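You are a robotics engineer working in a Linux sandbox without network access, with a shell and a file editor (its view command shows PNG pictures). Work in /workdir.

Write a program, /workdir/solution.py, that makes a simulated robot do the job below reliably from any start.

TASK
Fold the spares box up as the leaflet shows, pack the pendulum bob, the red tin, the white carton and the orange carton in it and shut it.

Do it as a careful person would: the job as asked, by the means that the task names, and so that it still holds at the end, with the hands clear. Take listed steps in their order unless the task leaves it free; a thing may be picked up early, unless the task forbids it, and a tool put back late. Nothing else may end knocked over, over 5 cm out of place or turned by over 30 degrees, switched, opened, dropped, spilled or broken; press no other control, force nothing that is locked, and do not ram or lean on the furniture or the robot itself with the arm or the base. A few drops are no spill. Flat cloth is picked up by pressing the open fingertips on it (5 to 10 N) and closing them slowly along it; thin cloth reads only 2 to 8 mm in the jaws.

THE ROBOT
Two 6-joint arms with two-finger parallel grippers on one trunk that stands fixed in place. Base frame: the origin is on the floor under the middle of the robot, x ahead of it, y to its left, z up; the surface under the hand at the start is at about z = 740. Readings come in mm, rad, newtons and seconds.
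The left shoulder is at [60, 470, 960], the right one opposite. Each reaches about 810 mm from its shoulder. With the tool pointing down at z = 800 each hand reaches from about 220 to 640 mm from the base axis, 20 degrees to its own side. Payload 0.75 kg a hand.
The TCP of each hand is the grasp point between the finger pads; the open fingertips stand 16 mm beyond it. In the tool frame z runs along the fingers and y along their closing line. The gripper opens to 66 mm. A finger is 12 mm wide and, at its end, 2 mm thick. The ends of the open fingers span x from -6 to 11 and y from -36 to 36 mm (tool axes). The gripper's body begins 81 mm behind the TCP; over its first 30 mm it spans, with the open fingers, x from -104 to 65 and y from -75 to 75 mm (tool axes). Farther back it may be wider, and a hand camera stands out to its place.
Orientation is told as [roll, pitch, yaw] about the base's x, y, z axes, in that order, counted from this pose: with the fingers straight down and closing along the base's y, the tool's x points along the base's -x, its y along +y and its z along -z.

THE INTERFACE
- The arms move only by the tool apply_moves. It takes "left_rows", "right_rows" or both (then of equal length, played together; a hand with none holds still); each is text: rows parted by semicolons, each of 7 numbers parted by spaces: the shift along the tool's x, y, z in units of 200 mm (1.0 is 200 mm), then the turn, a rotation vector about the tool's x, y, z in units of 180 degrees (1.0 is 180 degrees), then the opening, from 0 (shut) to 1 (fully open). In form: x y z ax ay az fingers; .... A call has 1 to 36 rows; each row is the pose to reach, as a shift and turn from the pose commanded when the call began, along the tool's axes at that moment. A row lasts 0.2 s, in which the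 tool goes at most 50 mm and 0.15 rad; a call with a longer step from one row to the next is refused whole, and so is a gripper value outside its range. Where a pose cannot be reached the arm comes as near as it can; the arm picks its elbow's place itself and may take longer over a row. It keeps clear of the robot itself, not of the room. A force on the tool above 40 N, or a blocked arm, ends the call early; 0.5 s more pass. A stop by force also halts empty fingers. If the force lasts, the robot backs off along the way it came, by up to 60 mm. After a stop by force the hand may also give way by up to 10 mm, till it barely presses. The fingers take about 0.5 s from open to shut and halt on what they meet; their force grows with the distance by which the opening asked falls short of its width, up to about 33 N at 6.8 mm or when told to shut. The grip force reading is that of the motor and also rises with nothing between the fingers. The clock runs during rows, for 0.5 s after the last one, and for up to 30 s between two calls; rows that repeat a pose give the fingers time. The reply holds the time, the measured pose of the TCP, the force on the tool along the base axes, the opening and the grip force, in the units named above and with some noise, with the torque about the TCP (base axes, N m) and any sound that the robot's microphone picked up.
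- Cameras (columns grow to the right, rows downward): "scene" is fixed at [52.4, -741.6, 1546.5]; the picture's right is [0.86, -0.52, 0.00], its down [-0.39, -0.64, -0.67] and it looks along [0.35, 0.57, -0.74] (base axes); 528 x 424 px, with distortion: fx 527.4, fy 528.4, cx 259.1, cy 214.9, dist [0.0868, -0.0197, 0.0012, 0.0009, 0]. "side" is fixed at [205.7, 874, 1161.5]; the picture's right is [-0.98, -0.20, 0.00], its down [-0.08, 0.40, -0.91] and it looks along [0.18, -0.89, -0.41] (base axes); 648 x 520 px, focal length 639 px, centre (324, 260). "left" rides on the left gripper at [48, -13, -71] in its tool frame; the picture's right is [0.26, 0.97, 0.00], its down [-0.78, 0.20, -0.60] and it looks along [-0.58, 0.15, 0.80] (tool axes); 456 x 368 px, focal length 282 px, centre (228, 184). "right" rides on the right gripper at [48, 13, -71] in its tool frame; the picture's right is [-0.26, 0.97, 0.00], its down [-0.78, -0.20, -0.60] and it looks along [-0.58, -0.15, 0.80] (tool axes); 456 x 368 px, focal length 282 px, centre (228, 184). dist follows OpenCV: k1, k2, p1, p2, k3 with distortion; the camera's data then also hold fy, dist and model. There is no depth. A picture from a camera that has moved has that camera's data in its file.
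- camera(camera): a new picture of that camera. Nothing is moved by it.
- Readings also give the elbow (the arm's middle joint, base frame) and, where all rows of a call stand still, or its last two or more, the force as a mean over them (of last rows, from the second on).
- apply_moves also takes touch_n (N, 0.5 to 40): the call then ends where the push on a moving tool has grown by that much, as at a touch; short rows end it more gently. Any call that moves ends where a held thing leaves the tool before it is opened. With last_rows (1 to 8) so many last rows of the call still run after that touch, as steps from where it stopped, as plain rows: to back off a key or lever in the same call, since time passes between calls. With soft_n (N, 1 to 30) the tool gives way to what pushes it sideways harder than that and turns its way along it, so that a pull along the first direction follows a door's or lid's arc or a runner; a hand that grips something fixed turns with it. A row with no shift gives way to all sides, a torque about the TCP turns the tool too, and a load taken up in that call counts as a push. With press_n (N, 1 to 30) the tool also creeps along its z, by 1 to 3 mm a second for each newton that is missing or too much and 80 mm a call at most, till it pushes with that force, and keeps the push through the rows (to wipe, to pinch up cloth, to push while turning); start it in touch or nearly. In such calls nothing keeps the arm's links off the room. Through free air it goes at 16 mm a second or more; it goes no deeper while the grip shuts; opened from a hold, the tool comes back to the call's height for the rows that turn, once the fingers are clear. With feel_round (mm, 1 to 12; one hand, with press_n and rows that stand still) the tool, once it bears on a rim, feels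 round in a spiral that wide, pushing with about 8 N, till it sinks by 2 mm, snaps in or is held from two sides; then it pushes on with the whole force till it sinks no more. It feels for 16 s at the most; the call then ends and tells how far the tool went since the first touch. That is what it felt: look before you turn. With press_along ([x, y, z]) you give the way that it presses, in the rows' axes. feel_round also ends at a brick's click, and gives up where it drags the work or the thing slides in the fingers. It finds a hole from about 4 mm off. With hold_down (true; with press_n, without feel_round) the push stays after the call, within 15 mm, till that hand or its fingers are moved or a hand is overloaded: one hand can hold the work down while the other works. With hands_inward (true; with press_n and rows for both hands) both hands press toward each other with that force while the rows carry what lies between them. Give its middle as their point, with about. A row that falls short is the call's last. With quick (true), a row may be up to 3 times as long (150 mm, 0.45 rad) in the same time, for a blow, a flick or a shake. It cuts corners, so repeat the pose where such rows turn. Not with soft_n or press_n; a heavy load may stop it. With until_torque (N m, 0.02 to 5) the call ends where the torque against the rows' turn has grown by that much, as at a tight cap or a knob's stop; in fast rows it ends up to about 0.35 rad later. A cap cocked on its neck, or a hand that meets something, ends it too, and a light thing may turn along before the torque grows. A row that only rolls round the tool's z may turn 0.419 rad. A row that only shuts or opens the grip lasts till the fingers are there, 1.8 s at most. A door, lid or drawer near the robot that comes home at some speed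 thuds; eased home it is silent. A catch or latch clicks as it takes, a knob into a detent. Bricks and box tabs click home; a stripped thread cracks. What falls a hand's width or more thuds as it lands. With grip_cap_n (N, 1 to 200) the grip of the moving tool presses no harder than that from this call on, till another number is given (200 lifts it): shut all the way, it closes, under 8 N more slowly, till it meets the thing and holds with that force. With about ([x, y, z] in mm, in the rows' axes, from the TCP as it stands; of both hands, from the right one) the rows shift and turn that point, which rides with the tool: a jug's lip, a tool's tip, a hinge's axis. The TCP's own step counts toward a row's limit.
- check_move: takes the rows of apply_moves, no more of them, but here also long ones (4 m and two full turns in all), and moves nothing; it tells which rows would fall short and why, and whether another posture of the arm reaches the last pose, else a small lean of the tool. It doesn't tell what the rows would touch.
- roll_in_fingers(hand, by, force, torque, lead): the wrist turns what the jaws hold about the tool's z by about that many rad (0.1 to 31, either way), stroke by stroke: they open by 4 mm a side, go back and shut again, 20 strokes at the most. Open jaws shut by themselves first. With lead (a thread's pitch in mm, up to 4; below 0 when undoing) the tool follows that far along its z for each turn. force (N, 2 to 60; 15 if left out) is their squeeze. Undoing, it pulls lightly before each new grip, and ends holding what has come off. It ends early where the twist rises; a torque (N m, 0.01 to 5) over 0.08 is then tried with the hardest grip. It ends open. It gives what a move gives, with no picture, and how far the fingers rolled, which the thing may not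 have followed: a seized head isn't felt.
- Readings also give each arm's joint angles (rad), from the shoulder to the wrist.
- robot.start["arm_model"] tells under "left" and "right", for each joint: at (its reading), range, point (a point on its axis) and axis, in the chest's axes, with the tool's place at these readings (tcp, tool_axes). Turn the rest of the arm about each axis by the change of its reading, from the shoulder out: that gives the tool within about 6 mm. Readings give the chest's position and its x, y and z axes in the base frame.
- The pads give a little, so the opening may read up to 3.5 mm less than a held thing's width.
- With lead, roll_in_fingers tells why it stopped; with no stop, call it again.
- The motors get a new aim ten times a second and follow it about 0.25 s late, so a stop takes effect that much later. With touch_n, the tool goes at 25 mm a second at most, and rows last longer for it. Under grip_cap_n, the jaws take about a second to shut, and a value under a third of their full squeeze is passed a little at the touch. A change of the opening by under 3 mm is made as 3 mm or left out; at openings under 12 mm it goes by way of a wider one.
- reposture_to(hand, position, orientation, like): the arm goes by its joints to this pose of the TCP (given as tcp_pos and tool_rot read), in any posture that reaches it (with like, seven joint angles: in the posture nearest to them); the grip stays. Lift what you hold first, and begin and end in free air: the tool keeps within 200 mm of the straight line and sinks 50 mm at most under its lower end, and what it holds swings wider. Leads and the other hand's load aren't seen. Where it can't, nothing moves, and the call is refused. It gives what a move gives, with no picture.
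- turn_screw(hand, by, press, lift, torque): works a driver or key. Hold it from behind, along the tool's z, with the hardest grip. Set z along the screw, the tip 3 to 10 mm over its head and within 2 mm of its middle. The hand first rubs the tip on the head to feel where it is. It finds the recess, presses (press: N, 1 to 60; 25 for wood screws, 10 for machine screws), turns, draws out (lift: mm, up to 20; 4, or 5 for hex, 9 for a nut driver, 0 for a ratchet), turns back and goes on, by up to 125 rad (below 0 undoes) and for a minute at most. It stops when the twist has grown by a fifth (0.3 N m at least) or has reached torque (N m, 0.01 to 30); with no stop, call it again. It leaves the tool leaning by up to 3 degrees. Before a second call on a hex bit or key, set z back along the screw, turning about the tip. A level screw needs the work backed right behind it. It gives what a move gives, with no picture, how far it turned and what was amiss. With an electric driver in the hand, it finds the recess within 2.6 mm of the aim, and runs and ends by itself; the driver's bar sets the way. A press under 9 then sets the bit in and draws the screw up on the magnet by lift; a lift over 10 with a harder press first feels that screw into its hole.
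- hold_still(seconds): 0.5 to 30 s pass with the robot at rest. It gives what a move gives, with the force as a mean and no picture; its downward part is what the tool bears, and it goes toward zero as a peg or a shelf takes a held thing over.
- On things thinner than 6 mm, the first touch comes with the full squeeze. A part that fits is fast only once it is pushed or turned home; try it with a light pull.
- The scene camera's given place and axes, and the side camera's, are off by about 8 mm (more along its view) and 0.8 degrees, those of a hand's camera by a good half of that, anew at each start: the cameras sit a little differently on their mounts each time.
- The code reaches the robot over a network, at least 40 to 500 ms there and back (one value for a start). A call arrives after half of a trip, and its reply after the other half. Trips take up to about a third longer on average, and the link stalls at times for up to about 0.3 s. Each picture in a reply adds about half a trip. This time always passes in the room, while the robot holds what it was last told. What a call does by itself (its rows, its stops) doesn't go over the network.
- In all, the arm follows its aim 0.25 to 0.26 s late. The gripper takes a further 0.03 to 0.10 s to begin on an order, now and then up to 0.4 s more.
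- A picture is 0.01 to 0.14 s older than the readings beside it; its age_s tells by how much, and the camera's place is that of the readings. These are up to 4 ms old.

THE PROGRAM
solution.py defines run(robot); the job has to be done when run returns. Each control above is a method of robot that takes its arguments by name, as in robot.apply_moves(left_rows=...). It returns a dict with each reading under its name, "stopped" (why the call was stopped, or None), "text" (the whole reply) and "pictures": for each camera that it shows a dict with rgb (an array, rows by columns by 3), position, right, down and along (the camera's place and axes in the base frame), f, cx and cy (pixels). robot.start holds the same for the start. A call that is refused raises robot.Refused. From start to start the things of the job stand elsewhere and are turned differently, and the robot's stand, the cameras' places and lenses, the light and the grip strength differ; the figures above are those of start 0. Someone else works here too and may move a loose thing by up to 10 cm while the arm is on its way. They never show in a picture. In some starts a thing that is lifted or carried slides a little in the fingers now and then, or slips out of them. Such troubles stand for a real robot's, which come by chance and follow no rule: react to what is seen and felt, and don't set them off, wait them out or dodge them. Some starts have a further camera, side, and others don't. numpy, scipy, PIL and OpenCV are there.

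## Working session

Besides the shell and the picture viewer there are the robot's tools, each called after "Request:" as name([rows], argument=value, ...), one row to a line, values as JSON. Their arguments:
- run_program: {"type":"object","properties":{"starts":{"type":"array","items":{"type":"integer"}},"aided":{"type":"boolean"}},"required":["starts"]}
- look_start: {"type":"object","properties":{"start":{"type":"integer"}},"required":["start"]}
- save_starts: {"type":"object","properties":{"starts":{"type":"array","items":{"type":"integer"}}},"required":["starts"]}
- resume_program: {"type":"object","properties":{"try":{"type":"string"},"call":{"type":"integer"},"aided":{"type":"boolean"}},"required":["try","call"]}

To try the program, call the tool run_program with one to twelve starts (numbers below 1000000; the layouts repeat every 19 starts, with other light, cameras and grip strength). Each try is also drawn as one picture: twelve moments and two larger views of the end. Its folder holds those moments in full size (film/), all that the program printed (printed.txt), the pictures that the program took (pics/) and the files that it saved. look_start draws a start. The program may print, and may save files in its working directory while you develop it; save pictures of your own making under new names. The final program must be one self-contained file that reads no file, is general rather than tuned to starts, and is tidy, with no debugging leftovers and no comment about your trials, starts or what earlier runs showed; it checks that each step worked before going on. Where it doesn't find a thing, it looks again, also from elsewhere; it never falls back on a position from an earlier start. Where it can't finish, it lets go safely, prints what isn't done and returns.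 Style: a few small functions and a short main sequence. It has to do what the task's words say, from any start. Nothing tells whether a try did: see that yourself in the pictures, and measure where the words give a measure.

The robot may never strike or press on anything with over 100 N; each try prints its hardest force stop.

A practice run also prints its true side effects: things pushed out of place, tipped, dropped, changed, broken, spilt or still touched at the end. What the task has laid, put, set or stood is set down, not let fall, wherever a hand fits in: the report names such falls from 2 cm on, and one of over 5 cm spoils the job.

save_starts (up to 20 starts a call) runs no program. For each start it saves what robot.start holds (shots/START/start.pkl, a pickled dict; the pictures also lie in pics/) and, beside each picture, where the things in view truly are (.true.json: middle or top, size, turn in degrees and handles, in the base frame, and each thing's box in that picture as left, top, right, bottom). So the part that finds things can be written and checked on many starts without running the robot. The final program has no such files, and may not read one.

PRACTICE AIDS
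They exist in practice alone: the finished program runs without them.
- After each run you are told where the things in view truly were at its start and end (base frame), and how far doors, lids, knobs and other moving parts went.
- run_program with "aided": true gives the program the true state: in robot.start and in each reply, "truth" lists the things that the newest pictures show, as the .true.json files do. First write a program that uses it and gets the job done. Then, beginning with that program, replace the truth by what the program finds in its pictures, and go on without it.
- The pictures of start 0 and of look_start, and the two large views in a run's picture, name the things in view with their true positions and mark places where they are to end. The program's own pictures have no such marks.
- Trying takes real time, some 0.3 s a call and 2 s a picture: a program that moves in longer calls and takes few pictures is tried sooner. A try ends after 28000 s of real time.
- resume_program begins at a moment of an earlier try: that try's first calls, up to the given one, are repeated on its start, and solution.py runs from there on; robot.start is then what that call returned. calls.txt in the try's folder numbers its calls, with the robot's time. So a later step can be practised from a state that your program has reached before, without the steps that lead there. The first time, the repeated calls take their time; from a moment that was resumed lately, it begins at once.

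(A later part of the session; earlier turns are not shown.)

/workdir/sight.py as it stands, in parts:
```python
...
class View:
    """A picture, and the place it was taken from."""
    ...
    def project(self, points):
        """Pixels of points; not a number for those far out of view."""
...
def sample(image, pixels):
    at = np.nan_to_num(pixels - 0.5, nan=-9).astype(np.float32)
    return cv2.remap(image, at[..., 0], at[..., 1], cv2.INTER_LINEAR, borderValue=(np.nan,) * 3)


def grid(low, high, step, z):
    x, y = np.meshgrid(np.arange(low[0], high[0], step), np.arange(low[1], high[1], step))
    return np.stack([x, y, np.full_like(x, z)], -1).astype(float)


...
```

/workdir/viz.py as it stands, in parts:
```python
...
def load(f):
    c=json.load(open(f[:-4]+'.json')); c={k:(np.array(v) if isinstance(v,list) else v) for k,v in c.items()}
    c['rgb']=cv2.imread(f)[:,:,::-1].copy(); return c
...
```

```bash
cd /workdir; cat aid.py; cat solution.py; cat off.py layouts.py last.sh strip.py mont.py; ls old; cat old/close1.py
```

```text
# development helpers: truth logging, saving and restoring the program's state
import sys, pickle, glob, os
from look import *
np.set_printoptions(precision=1,suppress=True,linewidth=220)
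SHORT={'front wall':'F','wall top':'T','inner wall':'I','right side':'RS','left side':'LS','right front ear':'RF','left front ear':'LF','right back ear':'RB','left back ear':'LB','back wall':'B','lid':'LID','left lid wing':'LW','right lid wing':'RW','lid flap':'FL'}
START=int(os.getcwd().split('start')[-1]) if 'start' in os.getcwd() else 14
class Spy:
    def __init__(s,robot):
        s._r=robot; s.start=robot.start; s.Refused=robot.Refused; s.T={}; s.n=0; s.fresh=set(); s.hide=(); s.note(robot.start)
    def note(s,r):
        s.fresh=set()
        for t in r.get('truth',[]) or []: s.T[t['name']]=t; s.fresh.add(t['name'])
    def __getattr__(s,k):
        f=getattr(s._r,k)
        def g(**kw):
            r=f(**kw); s.n+=1; s.note(r); return r
        return g
    def box(s):
        b=s.T['spares box']; return frame([*b['centre'][:2],740],turn(Z,b['yaw']+180))
    def angles(s): return {k:s.T['spares box '+k]['now'] for k,v in SHORT.items() if 'spares box '+k in s.T}
    def ang(s):
        if 'spares box' not in s.T: return ''
        b=s.T['spares box']
        o='box %d %d %.0f%s |'%(*b['centre'][:2],(b['yaw']+360)%360-180,' t%s z%d'%(b['tilt'],b['centre'][2]) if b['tilt'] else '')
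        for k,v in SHORT.items():
            n='spares box '+k
            if n in s.T and (abs(s.T[n]['now'])>1) and v not in s.hide: o+=' %s%s%.1f'%(v,'=' if n in s.fresh else '~',s.T[n]['now'])
        return o
def lean(direction,deg):
    """pointing vector that leans deg from straight down, the tip toward direction"""
    return -Z*np.cos(deg*DEG)+unit(direction)*np.sin(deg*DEG)
def guard(f):
    def run(robot):
        import traceback
        sys.stdout=open('log.txt','w',buffering=1)
        try: f(Spy(robot))
        except Exception: print(traceback.format_exc()[-1200:],flush=True)
    return run
class Dev:
    """state for experiments; saved at checkpoints so that resume_program can pick it up"""
    def __init__(d,s,resume=None,cal='/workdir/runs/025_start%d/cal.pkl'):
        d.s=s; d.rig=Rig(s) if not resume else None
        if resume:
            tr,n=resume; S=pickle.load(open(f'/workdir/runs/{tr}/state_{n}.pkl','rb'))
            now=s.start; s.start=S['start']; d.rig=Rig(s); d.eyes=Eyes(d.rig); d.rig.last=now if 'left_tcp_pos' in now else S['last']; s.n=n; s.T={**S['T'],**s.T}
            for a in (d.rig.left,d.rig.right):
                o=S[a.side]; a.errors=o['errors']; a.row=Row(*[o[k] for k in Row._fields])
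            d.box=Box(S['box'],S['angles']); d.G=S['G']
        else:
            D=pickle.load(open(cal%START,'rb')); d.eyes=Eyes(d.rig)
            for a in (d.rig.left,d.rig.right): a.errors=D['errors'][a.side]
            d.box=Box(D['box']); d.G=D['box']@inv(D['true'])
        d.L,d.R=d.rig.left,d.rig.right
    def save(d,tag=''):
        S=dict(start=d.s.start,last=d.rig.last,T=d.s.T,box=d.box.T,angles=d.box.angles,G=d.G)
        for a in (d.L,d.R): S[a.side]=dict(a.row._asdict(),errors=a.errors)
        pickle.dump(S,open(f'state_{d.s.n}.pkl','wb')); print('== saved',d.s.n,tag)
    def go(d,arm,*way,f=0,tag='',cam=None,**kw):
        ok=arm.move(*way,**kw); d.show(arm,way[-1],f,tag,cam); return ok
    def show(d,arm,want,f=0,tag='',cam=None):
        s=d.s; r=d.rig.last
        for c in (cam or '').split(): s.camera(camera=c)
        Bi=inv(d.box.T); t=put(Bi,tip_of(arm.pose,arm.read('grip_width')/66,f))
        extra=' '.join(str(r[k]) for k in r if 'sound' in k or 'heard' in k)
        dr=Bi[:3,:3]@rotvec(arm.pose[:3,:3]@want.T[:3,:3].T)/DEG; dp=Bi[:3,:3]@(arm.pose[:3,3]-want.T[:3,3])
        print('%3d %s %-6s'%(s.n,arm.side[0],tag),t,'dp',dp,'dr',dr,'F',(Bi[:3,:3]@vec(*arm.read('wrist_force'))).round().astype(int),'g',arm.read('grip_width'),arm.read('grasp_force'),(r['stopped'] or '')[:70],extra,s.ang(),flush=True)
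    def track(d,arm=None,target=(0,-20,0),yaws=(-35,35),pitch=20,quiet=False):
        """vision for the pose, truth for the creases"""
        arm=arm or d.R; T=d.G@d.s.box(); t=put(T,target)
        V=[d.eyes.look(arm,t,turn(Z,bearing(arm,t)+y)@turn(Y,pitch)@aimed(Y),330) for y in yaws]
        T=d.G@d.s.box(); A=d.s.angles()
        fit=fit_box([v for v in V if v],Box(T,A),loose={k:3 for k in A if abs(A[k])>1},reaches=(8,5,3))
        d.box=Box(level(fit.box.T),A)
        if not quiet: print('%3d track'%d.s.n,untwist(inv(T)@fit.box.T)*vec(1,1,1,57,57,57),sum(fit.matched.values()),{SHORT[k]:round(float(fit.box.angles[k]-A[k]),1) for k in A if abs(A[k])>1},d.s.ang())
        return V
def hook(d):
    import work
    d.cam='side'; d.arm=None
    def note(f,tag,cam=True):
        s=d.s
        if isinstance(f,str):
            s.camera(camera=d.cam); r=d.rig.last; a=d.arm or d.L; print(s.n,SHORT.get(f,f),tag,*[put(inv(d.box.T),tip_of(a.pose,a.read('grip_width')/66,k)) for k in (1,-1)],*[(d.box.T[:3,:3].T@vec(*a.read('wrist_force'))).round().astype(int) for a in (d.L,d.R)],'g',a.read('grip_width'),a.read('grasp_force'),s.ang(),(r['stopped'] or '')[:60],*[r[k] for k in r if 'sound' in k or 'heard' in k]); return
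        arm=f.arm
        if cam: s.camera(camera=arm.side)
        Bi=inv(f.H); A,B=[put(Bi,tip_of(arm.pose,arm.read('grip_width')/66,k)) for k in (f.heel,-f.heel)]
        print(s.n,SHORT[f.name],tag,'A',A[[0,2]],'B',B[[0,2]],'phi %.1f'%s.angles()[f.name],'g %.1f/%.1f N %.1f'%(arm.grip*66,arm.read('grip_width'),arm.read('grasp_force')),(Bi[:3,:3]@vec(*arm.read('wrist_force'))).round().astype(int),s.ang()[4:15],(d.rig.last['stopped'] or '')[:70])
    work.note=note
def shove(d,to,arm=None,place=(0,-20),back=(0,-1)):
    import work
    arm=arm or d.R
    pin=work.Pin(arm,d.box,place,back,25); a=pin.at.copy(); way=[]; sh=vec(*to,740)-d.box.T[:3,3]; sh+=unit(sh)*6
    for t in np.linspace(0,1,int(np.linalg.norm(sh)/8)+2):
        pin.at=a+t*sh; way.append(pin.against(-6*unit(sh)))
    arm.move(*way,pin.against(np.zeros(3))); pin.leave(); d.track(arm,target=(0,0,0))
import sys; sys.path.insert(0,'/workdir')
from aid import *
from work import *
import work
@guard
def run(s):
    d=Dev(s,('076_start14',546)); R,L=d.R,d.L; hook(d); s.hide=('RF','LF','RS','LS','F','RB','LB'); n=work.note
    d.cam='scene'; d.arm=R; box=d.box; v=box.along(0,1,0); u=box.along(1,0,0)
    SG=1 if aimed(u,lean(v,60))[2,0]>0 else -1
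    def spot(B,LID,at,pitch,push=0,clear=0):
        T=Box(box.T,{'back wall':B,'lid':LID}).frames()['lid']
        return hand(put(T,(0,-135.7-at,-4-clear)),aimed(SG*u,lean(v,90-pitch)),0.3,0,T[:3,2]*push)
    R.move(spot(90,65,65,55,4),step=4); n('lid',65)
    k=1 if L.pose[:3,1]@v>0 else -1
    fence=lambda at,z,sl=18: hand(box.at(0,at,z),aimed(k*v,lean(-v,sl)),0,-k,-v*2)
    L.move(fence(95,55,45),fence(105,60,35),fence(105,60),step=10); d.arm=L; n('lid','back')
    L.move(fence(76,58),step=5); n('lid','fence'); d.arm=R
    for w in (90,70,70,55,4),(90,74,74,55,4),(90,77,77,55,4),(90,80,80,55,4):
        R.move(spot(*w),step=4); n('lid',w[:3])
    d.save()
    L.move(fence(110,62),fence(140,110),step=8,free=True); rest(L); n('lid','horn off')
    for w in (90,85,85,60,5),(90,90,90,60,5),(90,90,90,60,10),(90,90,90,60,15):
        R.move(spot(*w),step=4); n('lid',w)
    d.save()
    R.move(spot(90,90,90,60),spot(90,90,90,60,0,10),step=4); n('lid','up')
    R.move(spot(90,90,90,60,0,90),free=True); n('lid','up'); rest(R); s.hold_still(seconds=10); n('lid','later'); d.save()
# offline helpers: a fake robot for kinematics
import pickle
from core import *
np.set_printoptions(precision=2,suppress=True,linewidth=200)
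class Fake:
    def __init__(s,n): s.start=pickle.load(open(f'/workdir/shots/{n}/start.pkl','rb'))
def rig(n=14): return Rig(Fake(n))
def lean(direction,deg): return -Z*np.cos(deg*DEG)+unit(direction)*np.sin(deg*DEG)
import json,glob,cv2,numpy as np
from boxfit import PANELS
ims=[]
S=0.27
def px(p): return (int((560-p[1])*S),int((900-p[0])*S))
names=set()
for n in range(19):
    T={}
    for f in glob.glob(f'shots/{n}/pics/*.true.json'):
        for t in json.load(open(f))['things']: T[t['name']]=t
    im=np.full((int(900*S),int(1400*S),3),255,np.uint8)
    for x in (215,400,600): cv2.line(im,px((x,560)),px((x,-840)),(220,220,220),1)
    for y in (400,200,0,-200,-400,-600): cv2.line(im,px((0,y)),px((900,y)),(220,220,220),1)
    for y in (470,-470): cv2.circle(im,px((60,y)),int(600*S),(255,200,200),1)
    b=T['spares box']; th=np.radians(b['yaw']+180); R=np.array([[np.cos(th),-np.sin(th)],[np.sin(th),np.cos(th)]])
    for P in PANELS.values(): cv2.polylines(im,[np.array([px(R@p+b['centre'][:2]) for p in P[3]])],True,(40,100,160),1)
    for k,t in T.items():
        if k.startswith('spares box') and 'leaflet' not in k or 'size' not in t or 'centre' not in t: continue
        names.add(k)
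        th=np.radians(t['yaw']); R=np.array([[np.cos(th),-np.sin(th)],[np.sin(th),np.cos(th)]]); a,c=np.array(t['size'][:2])/2
        col=(0,0,255) if k in('pendulum bob','red tin','white carton','orange carton') else (0,140,0)
        cv2.polylines(im,[np.array([px(R@p+t['centre'][:2]) for p in((a,c),(-a,c),(-a,-c),(a,-c))])],True,col,1)
        cv2.putText(im,k.split()[-1][:2] if 'carton' not in k else k[:2],px(t['centre']),0,0.35,col,1)
    cv2.putText(im,str(n),(3,15),0,0.6,(0,0,0),2); cv2.rectangle(im,(0,0),im.shape[1::-1],(0,0,0),1); ims.append(im)
ims.append(ims[0]*0)
cv2.imwrite('v/a.png',np.vstack([np.hstack(ims[i:i+4]) for i in range(0,20,4)])); print(names)
#!/bin/bash
ls -dt /workdir/runs/*/ | head -1 | sed 's:/$::'
import glob,cv2,numpy as np,sys,subprocess
D=subprocess.check_output('./last.sh').decode().strip()
cam,n=sys.argv[1],int(sys.argv[2]); box=[int(x) for x in sys.argv[3:7]] or [150,150,450,400]; cols=int(sys.argv[7]) if len(sys.argv)>7 else 4
fs=sorted(glob.glob(f'{D}/pics/*{cam}.png'),key=lambda f:int(f.split('/')[-1].split('_')[0]))[-n:]
ims=[cv2.imread(f)[box[1]:box[3],box[0]:box[2]] for f in fs]
ims+=[ims[0]*0]*(-len(ims)%cols)
cv2.imwrite('v/a.png',np.vstack([np.hstack(ims[i:i+cols]) for i in range(0,len(ims),cols)]))
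import sys,cv2,numpy as np
def mont(files,out,cols=3,scale=1.0,rot=False):
    ims=[]
    for f in files:
        im=cv2.imread(f)
        if rot and ('left' in f.split('/')[-1] or 'right' in f.split('/')[-1]): im=im[::-1,::-1].copy()
        ims.append((im,f))
    h,w=ims[0][0].shape[:2]; w=int(w*scale); h=int(h*scale)
    out_=[]
    for im,f in ims:
        im=cv2.resize(im,(w,h),interpolation=cv2.INTER_CUBIC if scale>=1 else cv2.INTER_AREA)
        cv2.putText(im,f.split('/')[-1][:-4],(4,14),0,0.5,(0,255,255),1); out_.append(im)
    while len(out_)%cols: out_.append(np.zeros_like(out_[0]))
    cv2.imwrite(out,np.vstack([np.hstack(out_[i:i+cols]) for i in range(0,len(out_),cols)]))
if __name__=='__main__':
    mont(sys.argv[4:],sys.argv[1],int(sys.argv[2]),float(sys.argv[3].rstrip('r')),sys.argv[3].endswith('r'))
aid.py
close1.py
core.py
core2.py
import sys; sys.path.insert(0,'/workdir')
from aid import *
from work import *
import work
@guard
def run(s):
    d=Dev(s,('075_start14',512)); R,L=d.R,d.L; hook(d); s.hide=('RF','LF','RS','LS','F','T','I'); n=work.note
    d.cam='scene'; d.arm=R
    L.move(Spot(frame((0,45,0))@L.pose,0),step=10)
    L.move(*[Spot(L.pose,0.55)]*3,Spot(frame(Z*100)@L.pose,0.55),step=15,free=True); rest(L); n('lid','x')
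    d.box=box=Box(d.G@s.box(),s.angles()); v=box.along(0,1,0); u=box.along(1,0,0); d.arm=L
    for name,w,place in (('pendulum bob',55,(-33,-40)),('red tin',52,(33,20))):
        t=s.T[name]; c=put(d.G,(*t['centre'][:2],745))
        a=t['yaw']+90 if 'carton' in name else t['yaw'] if 'bob' in name else 0
        close=turn(Z,a)@X; side=np.cross(Z,close); side=side if side@(c-L.points[1])>0 else -side
        Rg=min((aimed(k*close,lean(side,20)) for k in (1,-1)),key=lambda A:twist_of(L,hand(c,A,1)))
        c=c+side*2
        L.travel(hand(c+Z*90,Rg,1)); L.move(hand(c,Rg,1),hand(c,Rg,1),*[hand(c,Rg,0)]*4,step=14)
        L.move(hand(c+Z*70,Rg,0),hand(c+Z*70,Rg,0))
        yaw=np.arctan2(np.cross(side,-v)[2],side@-v)/DEG; Rp=turn(Z,yaw)@Rg; p=box.at(*place,8)
        L.travel(hand(p+Z*70,Rp,0)); L.move(hand(p,Rp,0),hand(p,Rp,0),*[hand(p,Rp,(w+8)/66)]*3,step=10)
        L.move(hand(p+Z*80,Rp,(w+8)/66),free=True)
    rest(L); n('lid','packed'); d.save()
    d.box=box=Box(d.G@s.box(),s.angles()); v=box.along(0,1,0); u=box.along(1,0,0)
    Rl=min((aimed(k*v,turn(Z,15)@lean(-v,45)) for k in (1,-1)),key=lambda A:twist_of(L,hand(box.at(0,84,48),A,1)))
    notch=lambda back=0,push=(0,0): hand(box.at(0,83.5,47.5)-back*Rl[:,2],Rl,11/66,0,box.along(0,*push))
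    L.travel(notch(60)); L.move(notch(10),notch(),notch(0,(0,-6)),notch(0,(-2,-10)),step=10); n('lid','notch')
    d.box=box=Box(d.G@s.box(),s.angles()); d.arm=R
    SG=1 if aimed(u,lean(v,60))[2,0]>0 else -1
    def spot(B,LID,at,pitch,push=0,clear=0):
        T=Box(box.T,{'back wall':B,'lid':LID}).frames()['lid']
        return hand(put(T,(0,-135.7-at,-4-clear)),aimed(SG*u,lean(v,90-pitch)),0.3,0,T[:3,2]*push)
    print(spot(0,0,0,20).T[:3,0])
    B,LID=box.angles['back wall'],box.angles['lid']
    a=spot(B,LID,135,20,0,12); b=a._replace(T=frame(-v*70+Z*15)@a.T)
    R.travel(b._replace(T=frame(Z*110)@b.T),b); R.move(a,step=14); n('lid','under')
    for way in ((40,20,132,24,1),(52,30,115,30,1)),((55,38,70,35,1),(58,36,10,36,2)),((75,28,3,38,4),(90,25,3,42,5)),((90,35,25,45,5),(90,48,45,50,5)),((90,58,55,55,4),):
        R.move(*[spot(*w) for w in way],step=8); n('lid',way[-1][:3])
    d.save()
    for w in (90,66,65,55,4),(90,72,72,60,4),(90,77,80,60,4),(90,82,85,60,4):
        R.move(spot(*w),step=4); n('lid',w[:3])
    d.save()
    L.move(notch(),notch(60),step=8,free=True); rest(L); n('lid','horn off')
    for w in (90,87,90,60,5),(90,90,90,60,8),(90,90,90,60,15):
        R.move(spot(*w),step=4); n('lid',w)
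    d.save()
    R.move(spot(90,90,90,60),spot(90,90,90,60,0,10),step=4); n('lid','up')
    R.move(spot(90,90,90,60,0,90),free=True); n('lid','up'); rest(R); s.hold_still(seconds=10); n('lid','later'); s.camera(camera='side'); d.save()
```

View /workdir/start0/pics/000_scene.png

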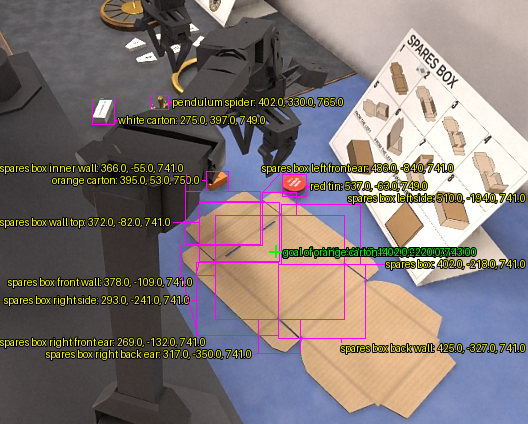

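```bash
cd /workdir; python3 layouts.py; python3 - <<'E'
import json,glob
for n in range(19):
    T={}
    for f in glob.glob(f'shots/{n}/pics/*.true.json'):
        for t in json.load(open(f))['things']: T[t['name']]=t
    b=T['spares box']
    print(n,'side' if glob.glob(f'shots/{n}/pics/*side.png') else '    ',[round(x) for x in b['centre'][:2]],round((b['yaw']+360)%360-180),{k.split()[-1][:2] if 'carton' not in k else k[:2]:[round(x) for x in (*T[k]['centre'][:2],T[k]['yaw'])] for k in ('pendulum bob','red tin','white carton','orange carton','pendulum spider') if k in T})
print([ (k,{a:b for a,b in v.items() if a!='name'}) for k,v in T.items() if not k.startswith('spares box ') or 'leaf' in k])
E
```

```text
{'spares box leaflet', 'red tin', 'orange carton', 'gilt bezel ring', 'pendulum spider', 'pendulum bob', 'white carton'}
0 side [402, -218] 12 {'bo': [257, 120, -18], 'ti': [537, -63, -157], 'wh': [275, 397, 56], 'or': [395, 53, -81], 'sp': [402, 330, -92]}
1 side [284, -177] -10 {'bo': [260, 118, 139], 'ti': [515, 25, 68], 'wh': [407, 439, -94], 'or': [442, 173, 11], 'sp': [402, 330, -92]}
2 side [366, -196] -35 {'bo': [309, 168, -81], 'ti': [414, 107, -20], 'wh': [368, 372, 79], 'or': [664, 173, -105], 'sp': [452, 380, -92]}
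3 side [390, -164] -16 {'bo': [472, 149, -8], 'ti': [422, 54, -123], 'wh': [388, 319, -88], 'or': [637, 106, -164], 'sp': [452, 330, -92]}
4 side [392, -188] -14 {'bo': [412, 52, -23], 'ti': [299, 163, 131], 'wh': [269, 313, 23], 'or': [610, 190, -41], 'sp': [402, 330, -92]}
5 side [405, -245] -20 {'bo': [571, 120, 107], 'ti': [412, 6, 73], 'wh': [256, 392, 94], 'or': [501, 24, -166], 'sp': [452, 280, -92]}
6 side [322, -224] -8 {'bo': [443, 155, -95], 'ti': [434, 32, 100], 'wh': [341, 229, -121], 'or': [530, 36, 83]}
7 side [303, -229] -23 {'bo': [244, 44, -139], 'ti': [601, 103, -89], 'wh': [240, 268, 116], 'or': [409, 41, -79], 'sp': [402, 330, -92]}
8 side [399, -339] 29 {'bo': [384, 22, 1], 'ti': [521, 104, -15], 'wh': [464, 318, -97], 'or': [542, -63, -20]}
9 side [470, -302] -14 {'bo': [610, -37, 49], 'ti': [394, -55, -34], 'wh': [310, 267, 104], 'or': [503, 55, 85]}
10 side [401, -394] -35 {'bo': [571, -166, 122], 'ti': [492, -25, 122], 'wh': [353, 233, 93], 'or': [323, 72, -86], 'sp': [452, 180, -92]}
11 side [325, -242] 2 {'bo': [333, 78, 158], 'ti': [331, 164, -80], 'wh': [322, 282, 166], 'or': [532, -14, 48], 'sp': [402, 330, -92]}
12 side [488, -257] -10 {'bo': [566, 93, -121], 'ti': [328, 61, 9], 'wh': [455, 196, 66], 'or': [589, -19, 165], 'sp': [502, 280, -92]}
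13 side [408, -295] -12 {'bo': [353, 120, 5], 'ti': [379, 40, 81], 'wh': [325, 394, 11], 'or': [609, 70, 153], 'sp': [452, 280, -92]}
14 side [365, -130] -9 {'bo': [343, 99, -134], 'ti': [439, 160, 12], 'wh': [322, 244, 73], 'or': [583, -30, -1]}
15 side [400, -251] -26 {'bo': [328, 55, 37], 'ti': [497, 5, 179], 'wh': [328, 278, 124], 'or': [600, 106, 144], 'sp': [452, 280, -92]}
16 side [394, -163] 12 {'bo': [548, 117, 132], 'ti': [449, 138, -91], 'wh': [246, 304, 67], 'or': [352, 101, 75], 'sp': [402, 330, -92]}
17 side [430, -334] -25 {'bo': [635, -130, 53], 'ti': [258, -2, -86], 'wh': [299, 211, 12], 'or': [521, 52, 124], 'sp': [452, 180, -92]}
18 side [360, -235] -23 {'bo': [233, 64, 21], 'ti': [616, 45, -175], 'wh': [247, 325, 75], 'or': [515, 66, -93]}
[('spares box', {'centre': [360.0, -235.0, 741.0], 'size': [173.0, 173.0, 3.0], 'yaw': 157.0, 'tilt': 0, 'foot_top_z': [740.0, 743.0], 'box': [0, 0, 57, 95]}), ('pendulum bob', {'centre': [233.0, 64.0, 749.0], 'size': [55.0, 66.0, 18.0], 'yaw': 21.0, 'tilt': 0, 'foot_top_z': [740.0, 758.0], 'box': [212, 0, 239, 5]}), ('red tin', {'centre': [616.0, 45.0, 749.0], 'size': [52.0, 52.0, 19.0], 'yaw': -175.0, 'tilt': 0, 'foot_top_z': [740.0, 759.0], 'box': [143, 203, 173, 230]}), ('white carton', {'centre': [247.0, 325.0, 749.0], 'size': [75.0, 30.0, 19.0], 'yaw': 75.0, 'tilt': 0, 'foot_top_z': [740.0, 759.0], 'box': [386, 33, 448, 88]}), ('orange carton', {'centre': [515.0, 66.0, 750.0], 'size': [60.0, 45.0, 20.0], 'yaw': -93.0, 'tilt': 0, 'foot_top_z': [740.0, 760.0], 'box': [160, 158, 202, 195]}), ('spares box leaflet', {'centre': [632.0, -272.0, 873.0], 'size': [420.0, 193.0, 265.0], 'yaw': -93.0, 'tilt': 0, 'foot_top_z': [740.0, 1005.0], 'box': [0, 169, 105, 368]})]
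```

View /workdir/v/a.png

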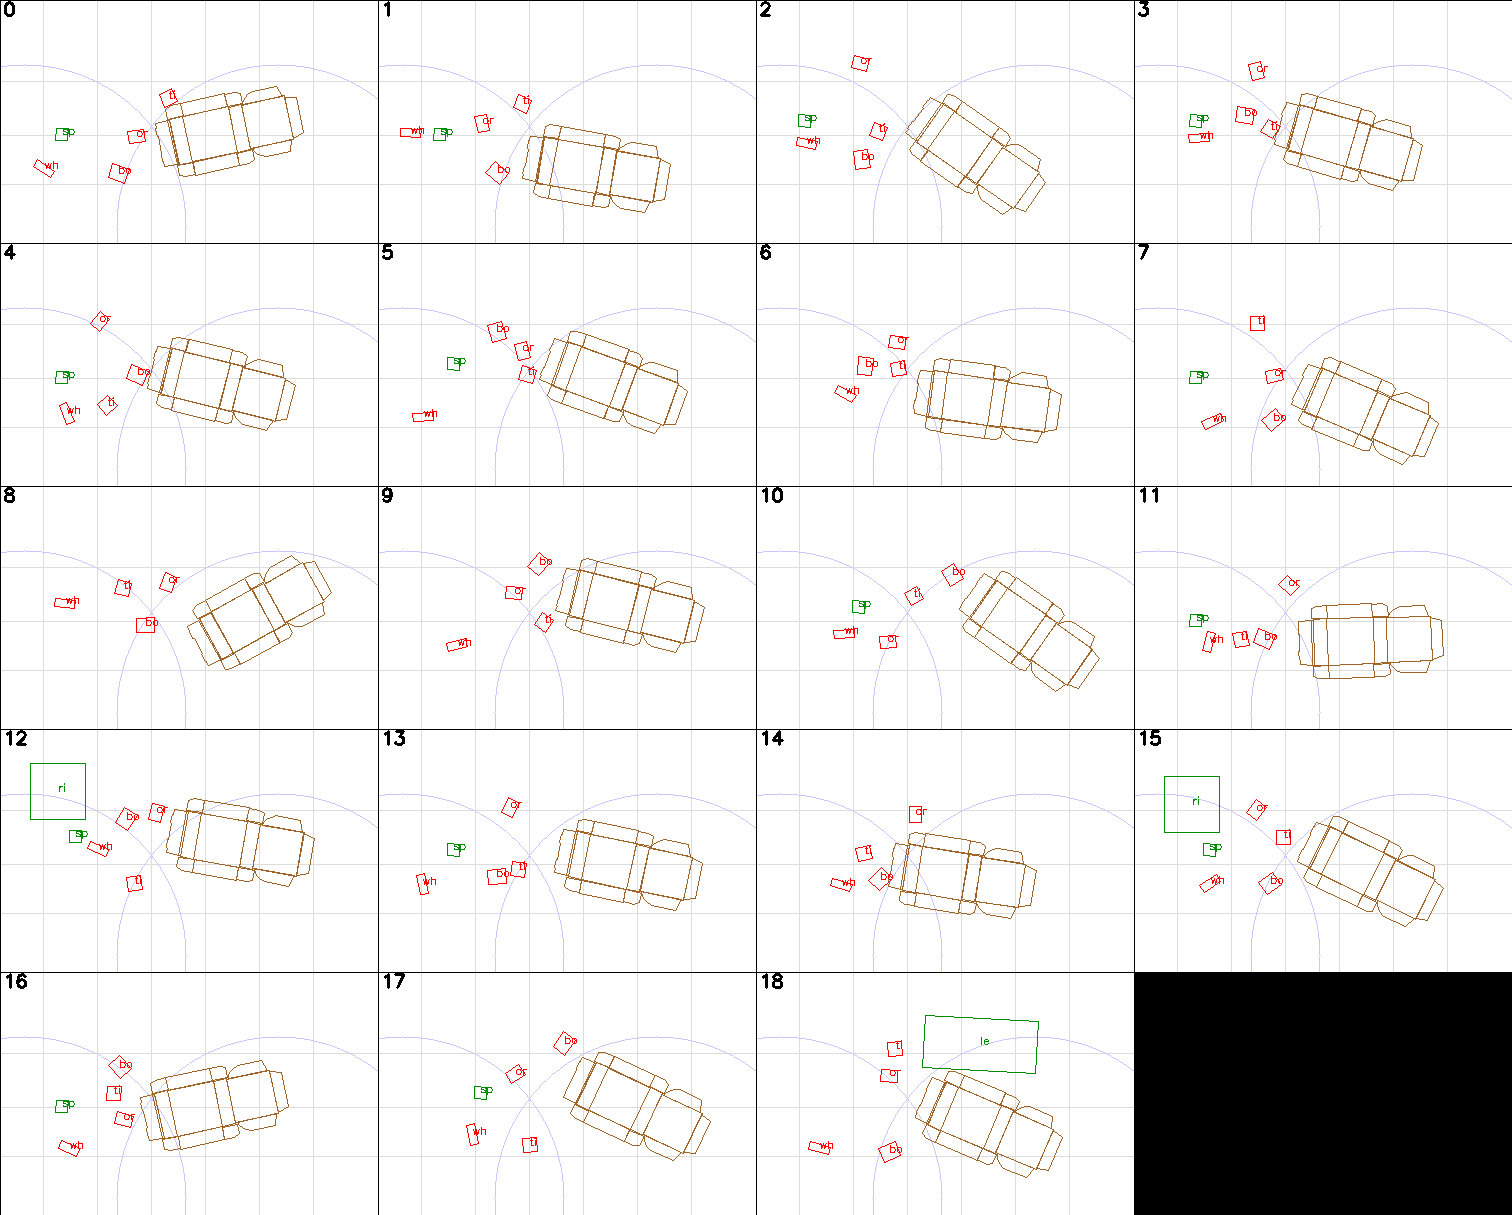

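```bash
cd /workdir; ls shots/0/pics; python3 mont.py v/a.png 5 0.62 $(for n in $(seq 0 18); do ls shots/$n/pics/*scene.png; done); ls shots; python3 - <<'E'
import json,glob
for d in sorted(glob.glob('/workdir/shots/*'),key=lambda s:int(s.split('/')[-1])):
    T={}
    for f in glob.glob(f'{d}/pics/*.true.json'):
        for t in json.load(open(f))['things']: T[t['name']]=t
    if 'spares box leaflet' in T: print(d,T['spares box leaflet']['centre'],T['spares box leaflet']['yaw'],T['spares box']['centre'])
    print(d.split('/')[-1], 'side' if glob.glob(f'{d}/pics/*side.png') else '-',end='; ')
E
```

```text
000_left.json
000_left.png
000_left.true.json
000_right.json
000_right.png
000_right.true.json
000_scene.json
000_scene.png
000_scene.true.json
000_side.json
000_side.png
000_side.true.json
0
1
10
100
101
102
103
104
105
106
107
108
109
11
110
111
112
113
114
115
116
117
118
119
12
13
14
15
16
17
18
2
3
4
5
6
7
8
9
0 side; 1 side; 2 side; 3 side; 4 side; 5 side; 6 side; 7 side; 8 side; 9 side; 10 side; 11 side; 12 side; 13 side; 14 side; 15 side; 16 side; 17 side; /workdir/shots/18 [632.0, -272.0, 873.0] -93.0 [360.0, -235.0, 741.0]
18 side; 100 side; 101 side; 102 side; 103 side; 104 side; 105 side; 106 side; 107 side; 108 side; 109 side; 110 side; 111 side; 112 side; /workdir/shots/113 [632.0, -272.0, 873.0] -93.0 [360.0, -235.0, 741.0]
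113 side; 114 side; 115 side; 116 side; 117 side; 118 side; 119 side; 
```

View /workdir/v/a.png

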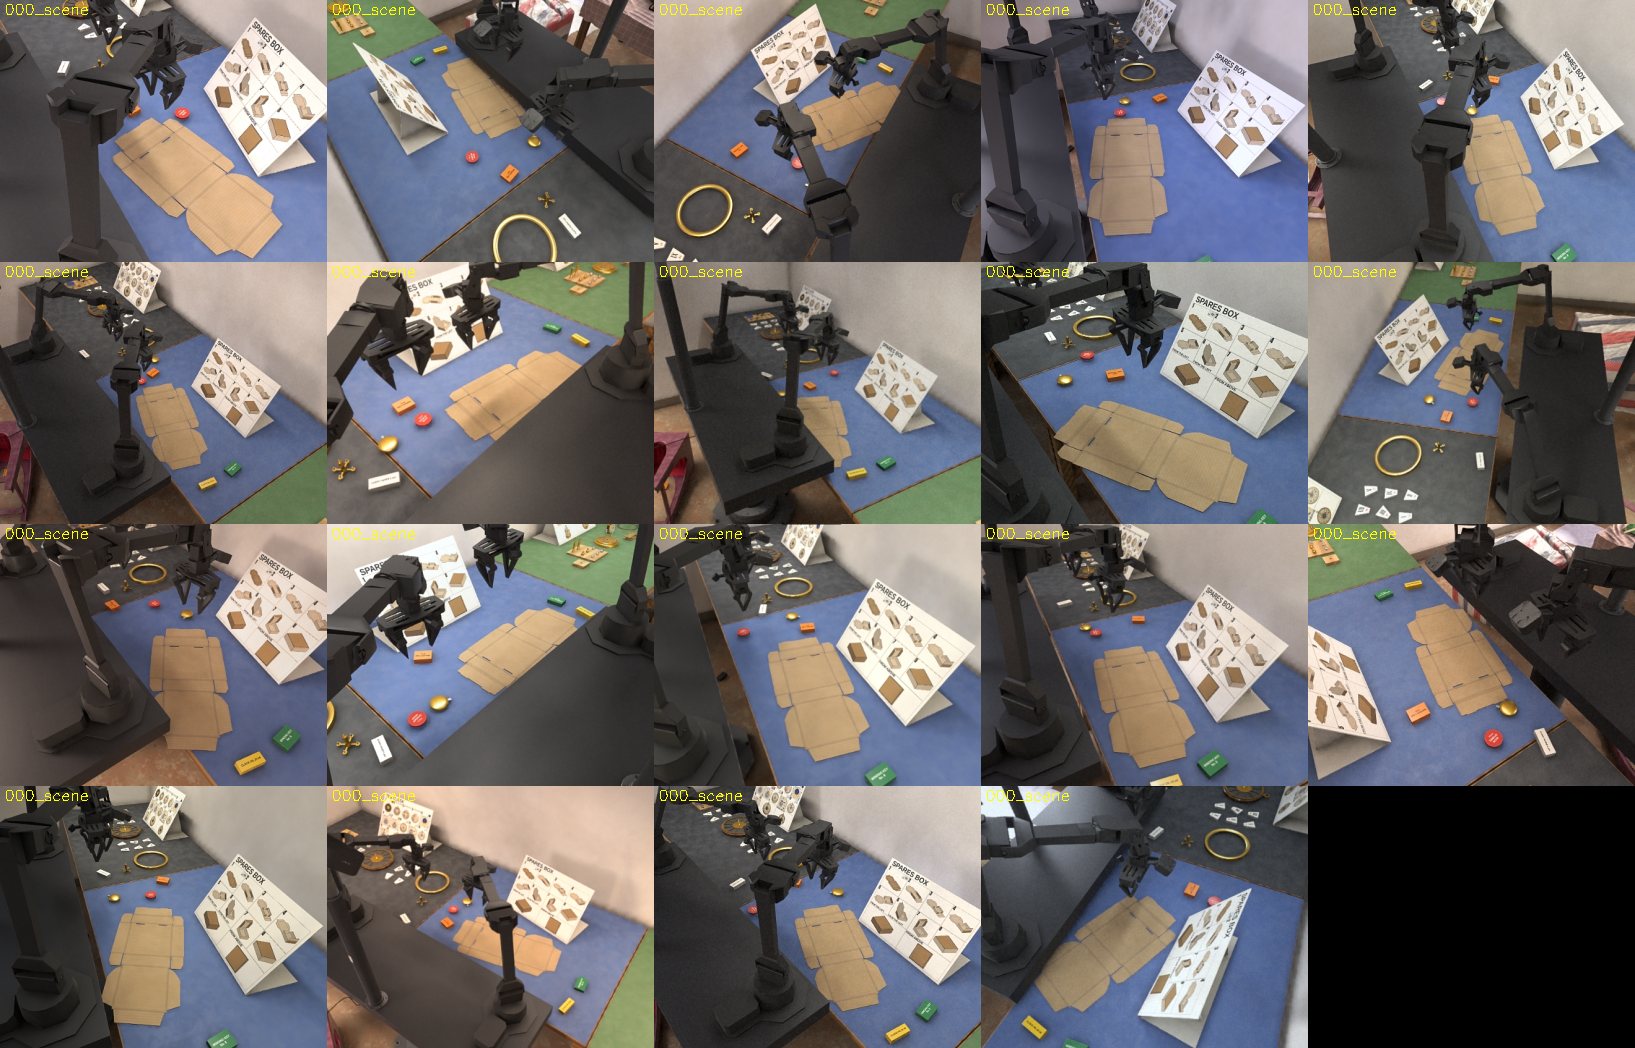

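```bash
cd /workdir; cat > rectall.py <<'E'
import pickle,sys
from sight import *
ims=[]
cam=sys.argv[1]
for n in range(19):
    S=pickle.load(open(f'shots/{n}/start.pkl','rb')); p=S['pictures'][cam]
    v=View(p,np.ones(3,np.float32)); st=4.0
    g=grid((150,-800),(900,750),st,740)
    im=np.nan_to_num(sample(v.rgb,v.project(g))).clip(0,255).astype(np.uint8).transpose(1,0,2)[::-1,::-1,::-1].copy()
    for x in (200,400,500,600,700): cv2.line(im,(0,int((900-x)/st)),(12 if x not in(500,600) else 400,int((900-x)/st)),(0,255,255),1)
    for y in (600,400,200,0,-200,-400,-600): cv2.line(im,(int((750-y)/st),175),(int((750-y)/st),190),(0,255,255),1)
    cv2.putText(im,str(n),(3,15),0,0.6,(0,0,255),2); ims.append(im)
ims.append(ims[0]*0)
cv2.imwrite('v/a.png',np.vstack([np.hstack(ims[i:i+4]) for i in range(0,20,4)]))
E
python3 rectall.py scene
```

```text
(no output)
```

View /workdir/v/a.png

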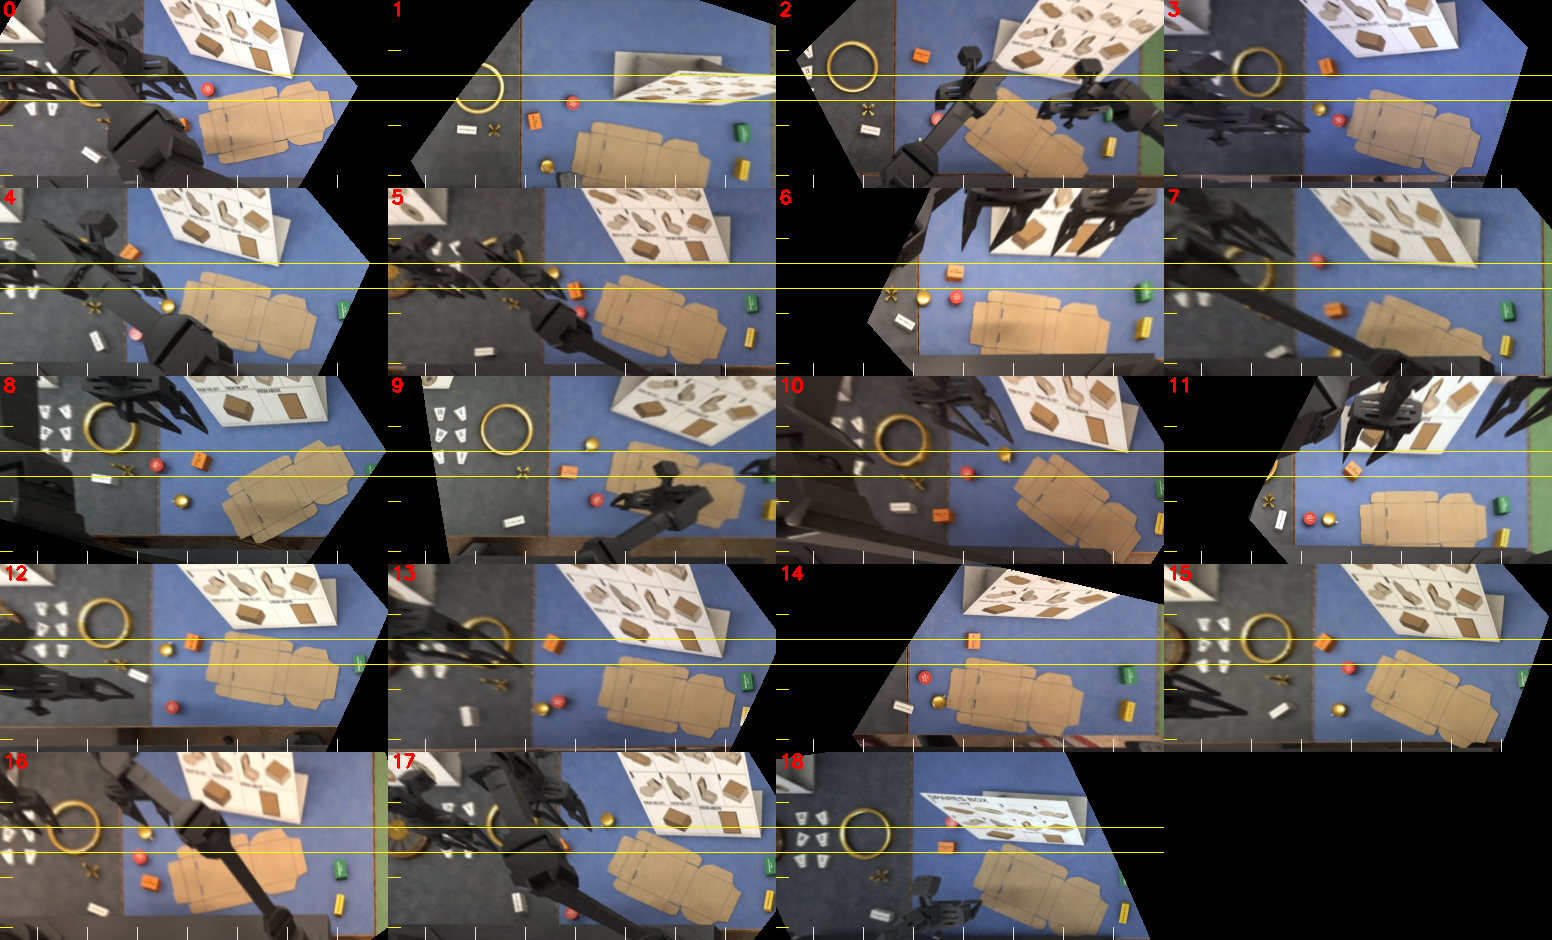

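```bash
cd /workdir; cat > rect1.py <<'E'
import pickle,sys
from sight import *
ims=[]
for n,cam in ((1,'scene'),(1,'side'),(18,'scene'),(18,'side')):
    S=pickle.load(open(f'shots/{n}/start.pkl','rb')); p=S['pictures'][cam]
    v=View(p,np.ones(3,np.float32)); st=2.0
    g=grid((100,-800),(800,400),st,740)
    im=np.nan_to_num(sample(v.rgb,v.project(g))).clip(0,255).astype(np.uint8).transpose(1,0,2)[::-1,::-1,::-1].copy()
    for x in (200,500): cv2.line(im,(0,int((800-x)/st)),(1000,int((800-x)/st)),(0,255,255),1)
    for y in (200,0,-200,-400,-600): cv2.line(im,(int((400-y)/st),0),(int((400-y)/st),400),(0,255,255),1)
    cv2.putText(im,str(n),(3,15),0,0.6,(0,0,255),2); ims.append(im)
cv2.imwrite('v/a.png',np.vstack([np.hstack(ims[i:i+2]) for i in range(0,4,2)]))
E
python3 rect1.py
```

```text
(no output)
```

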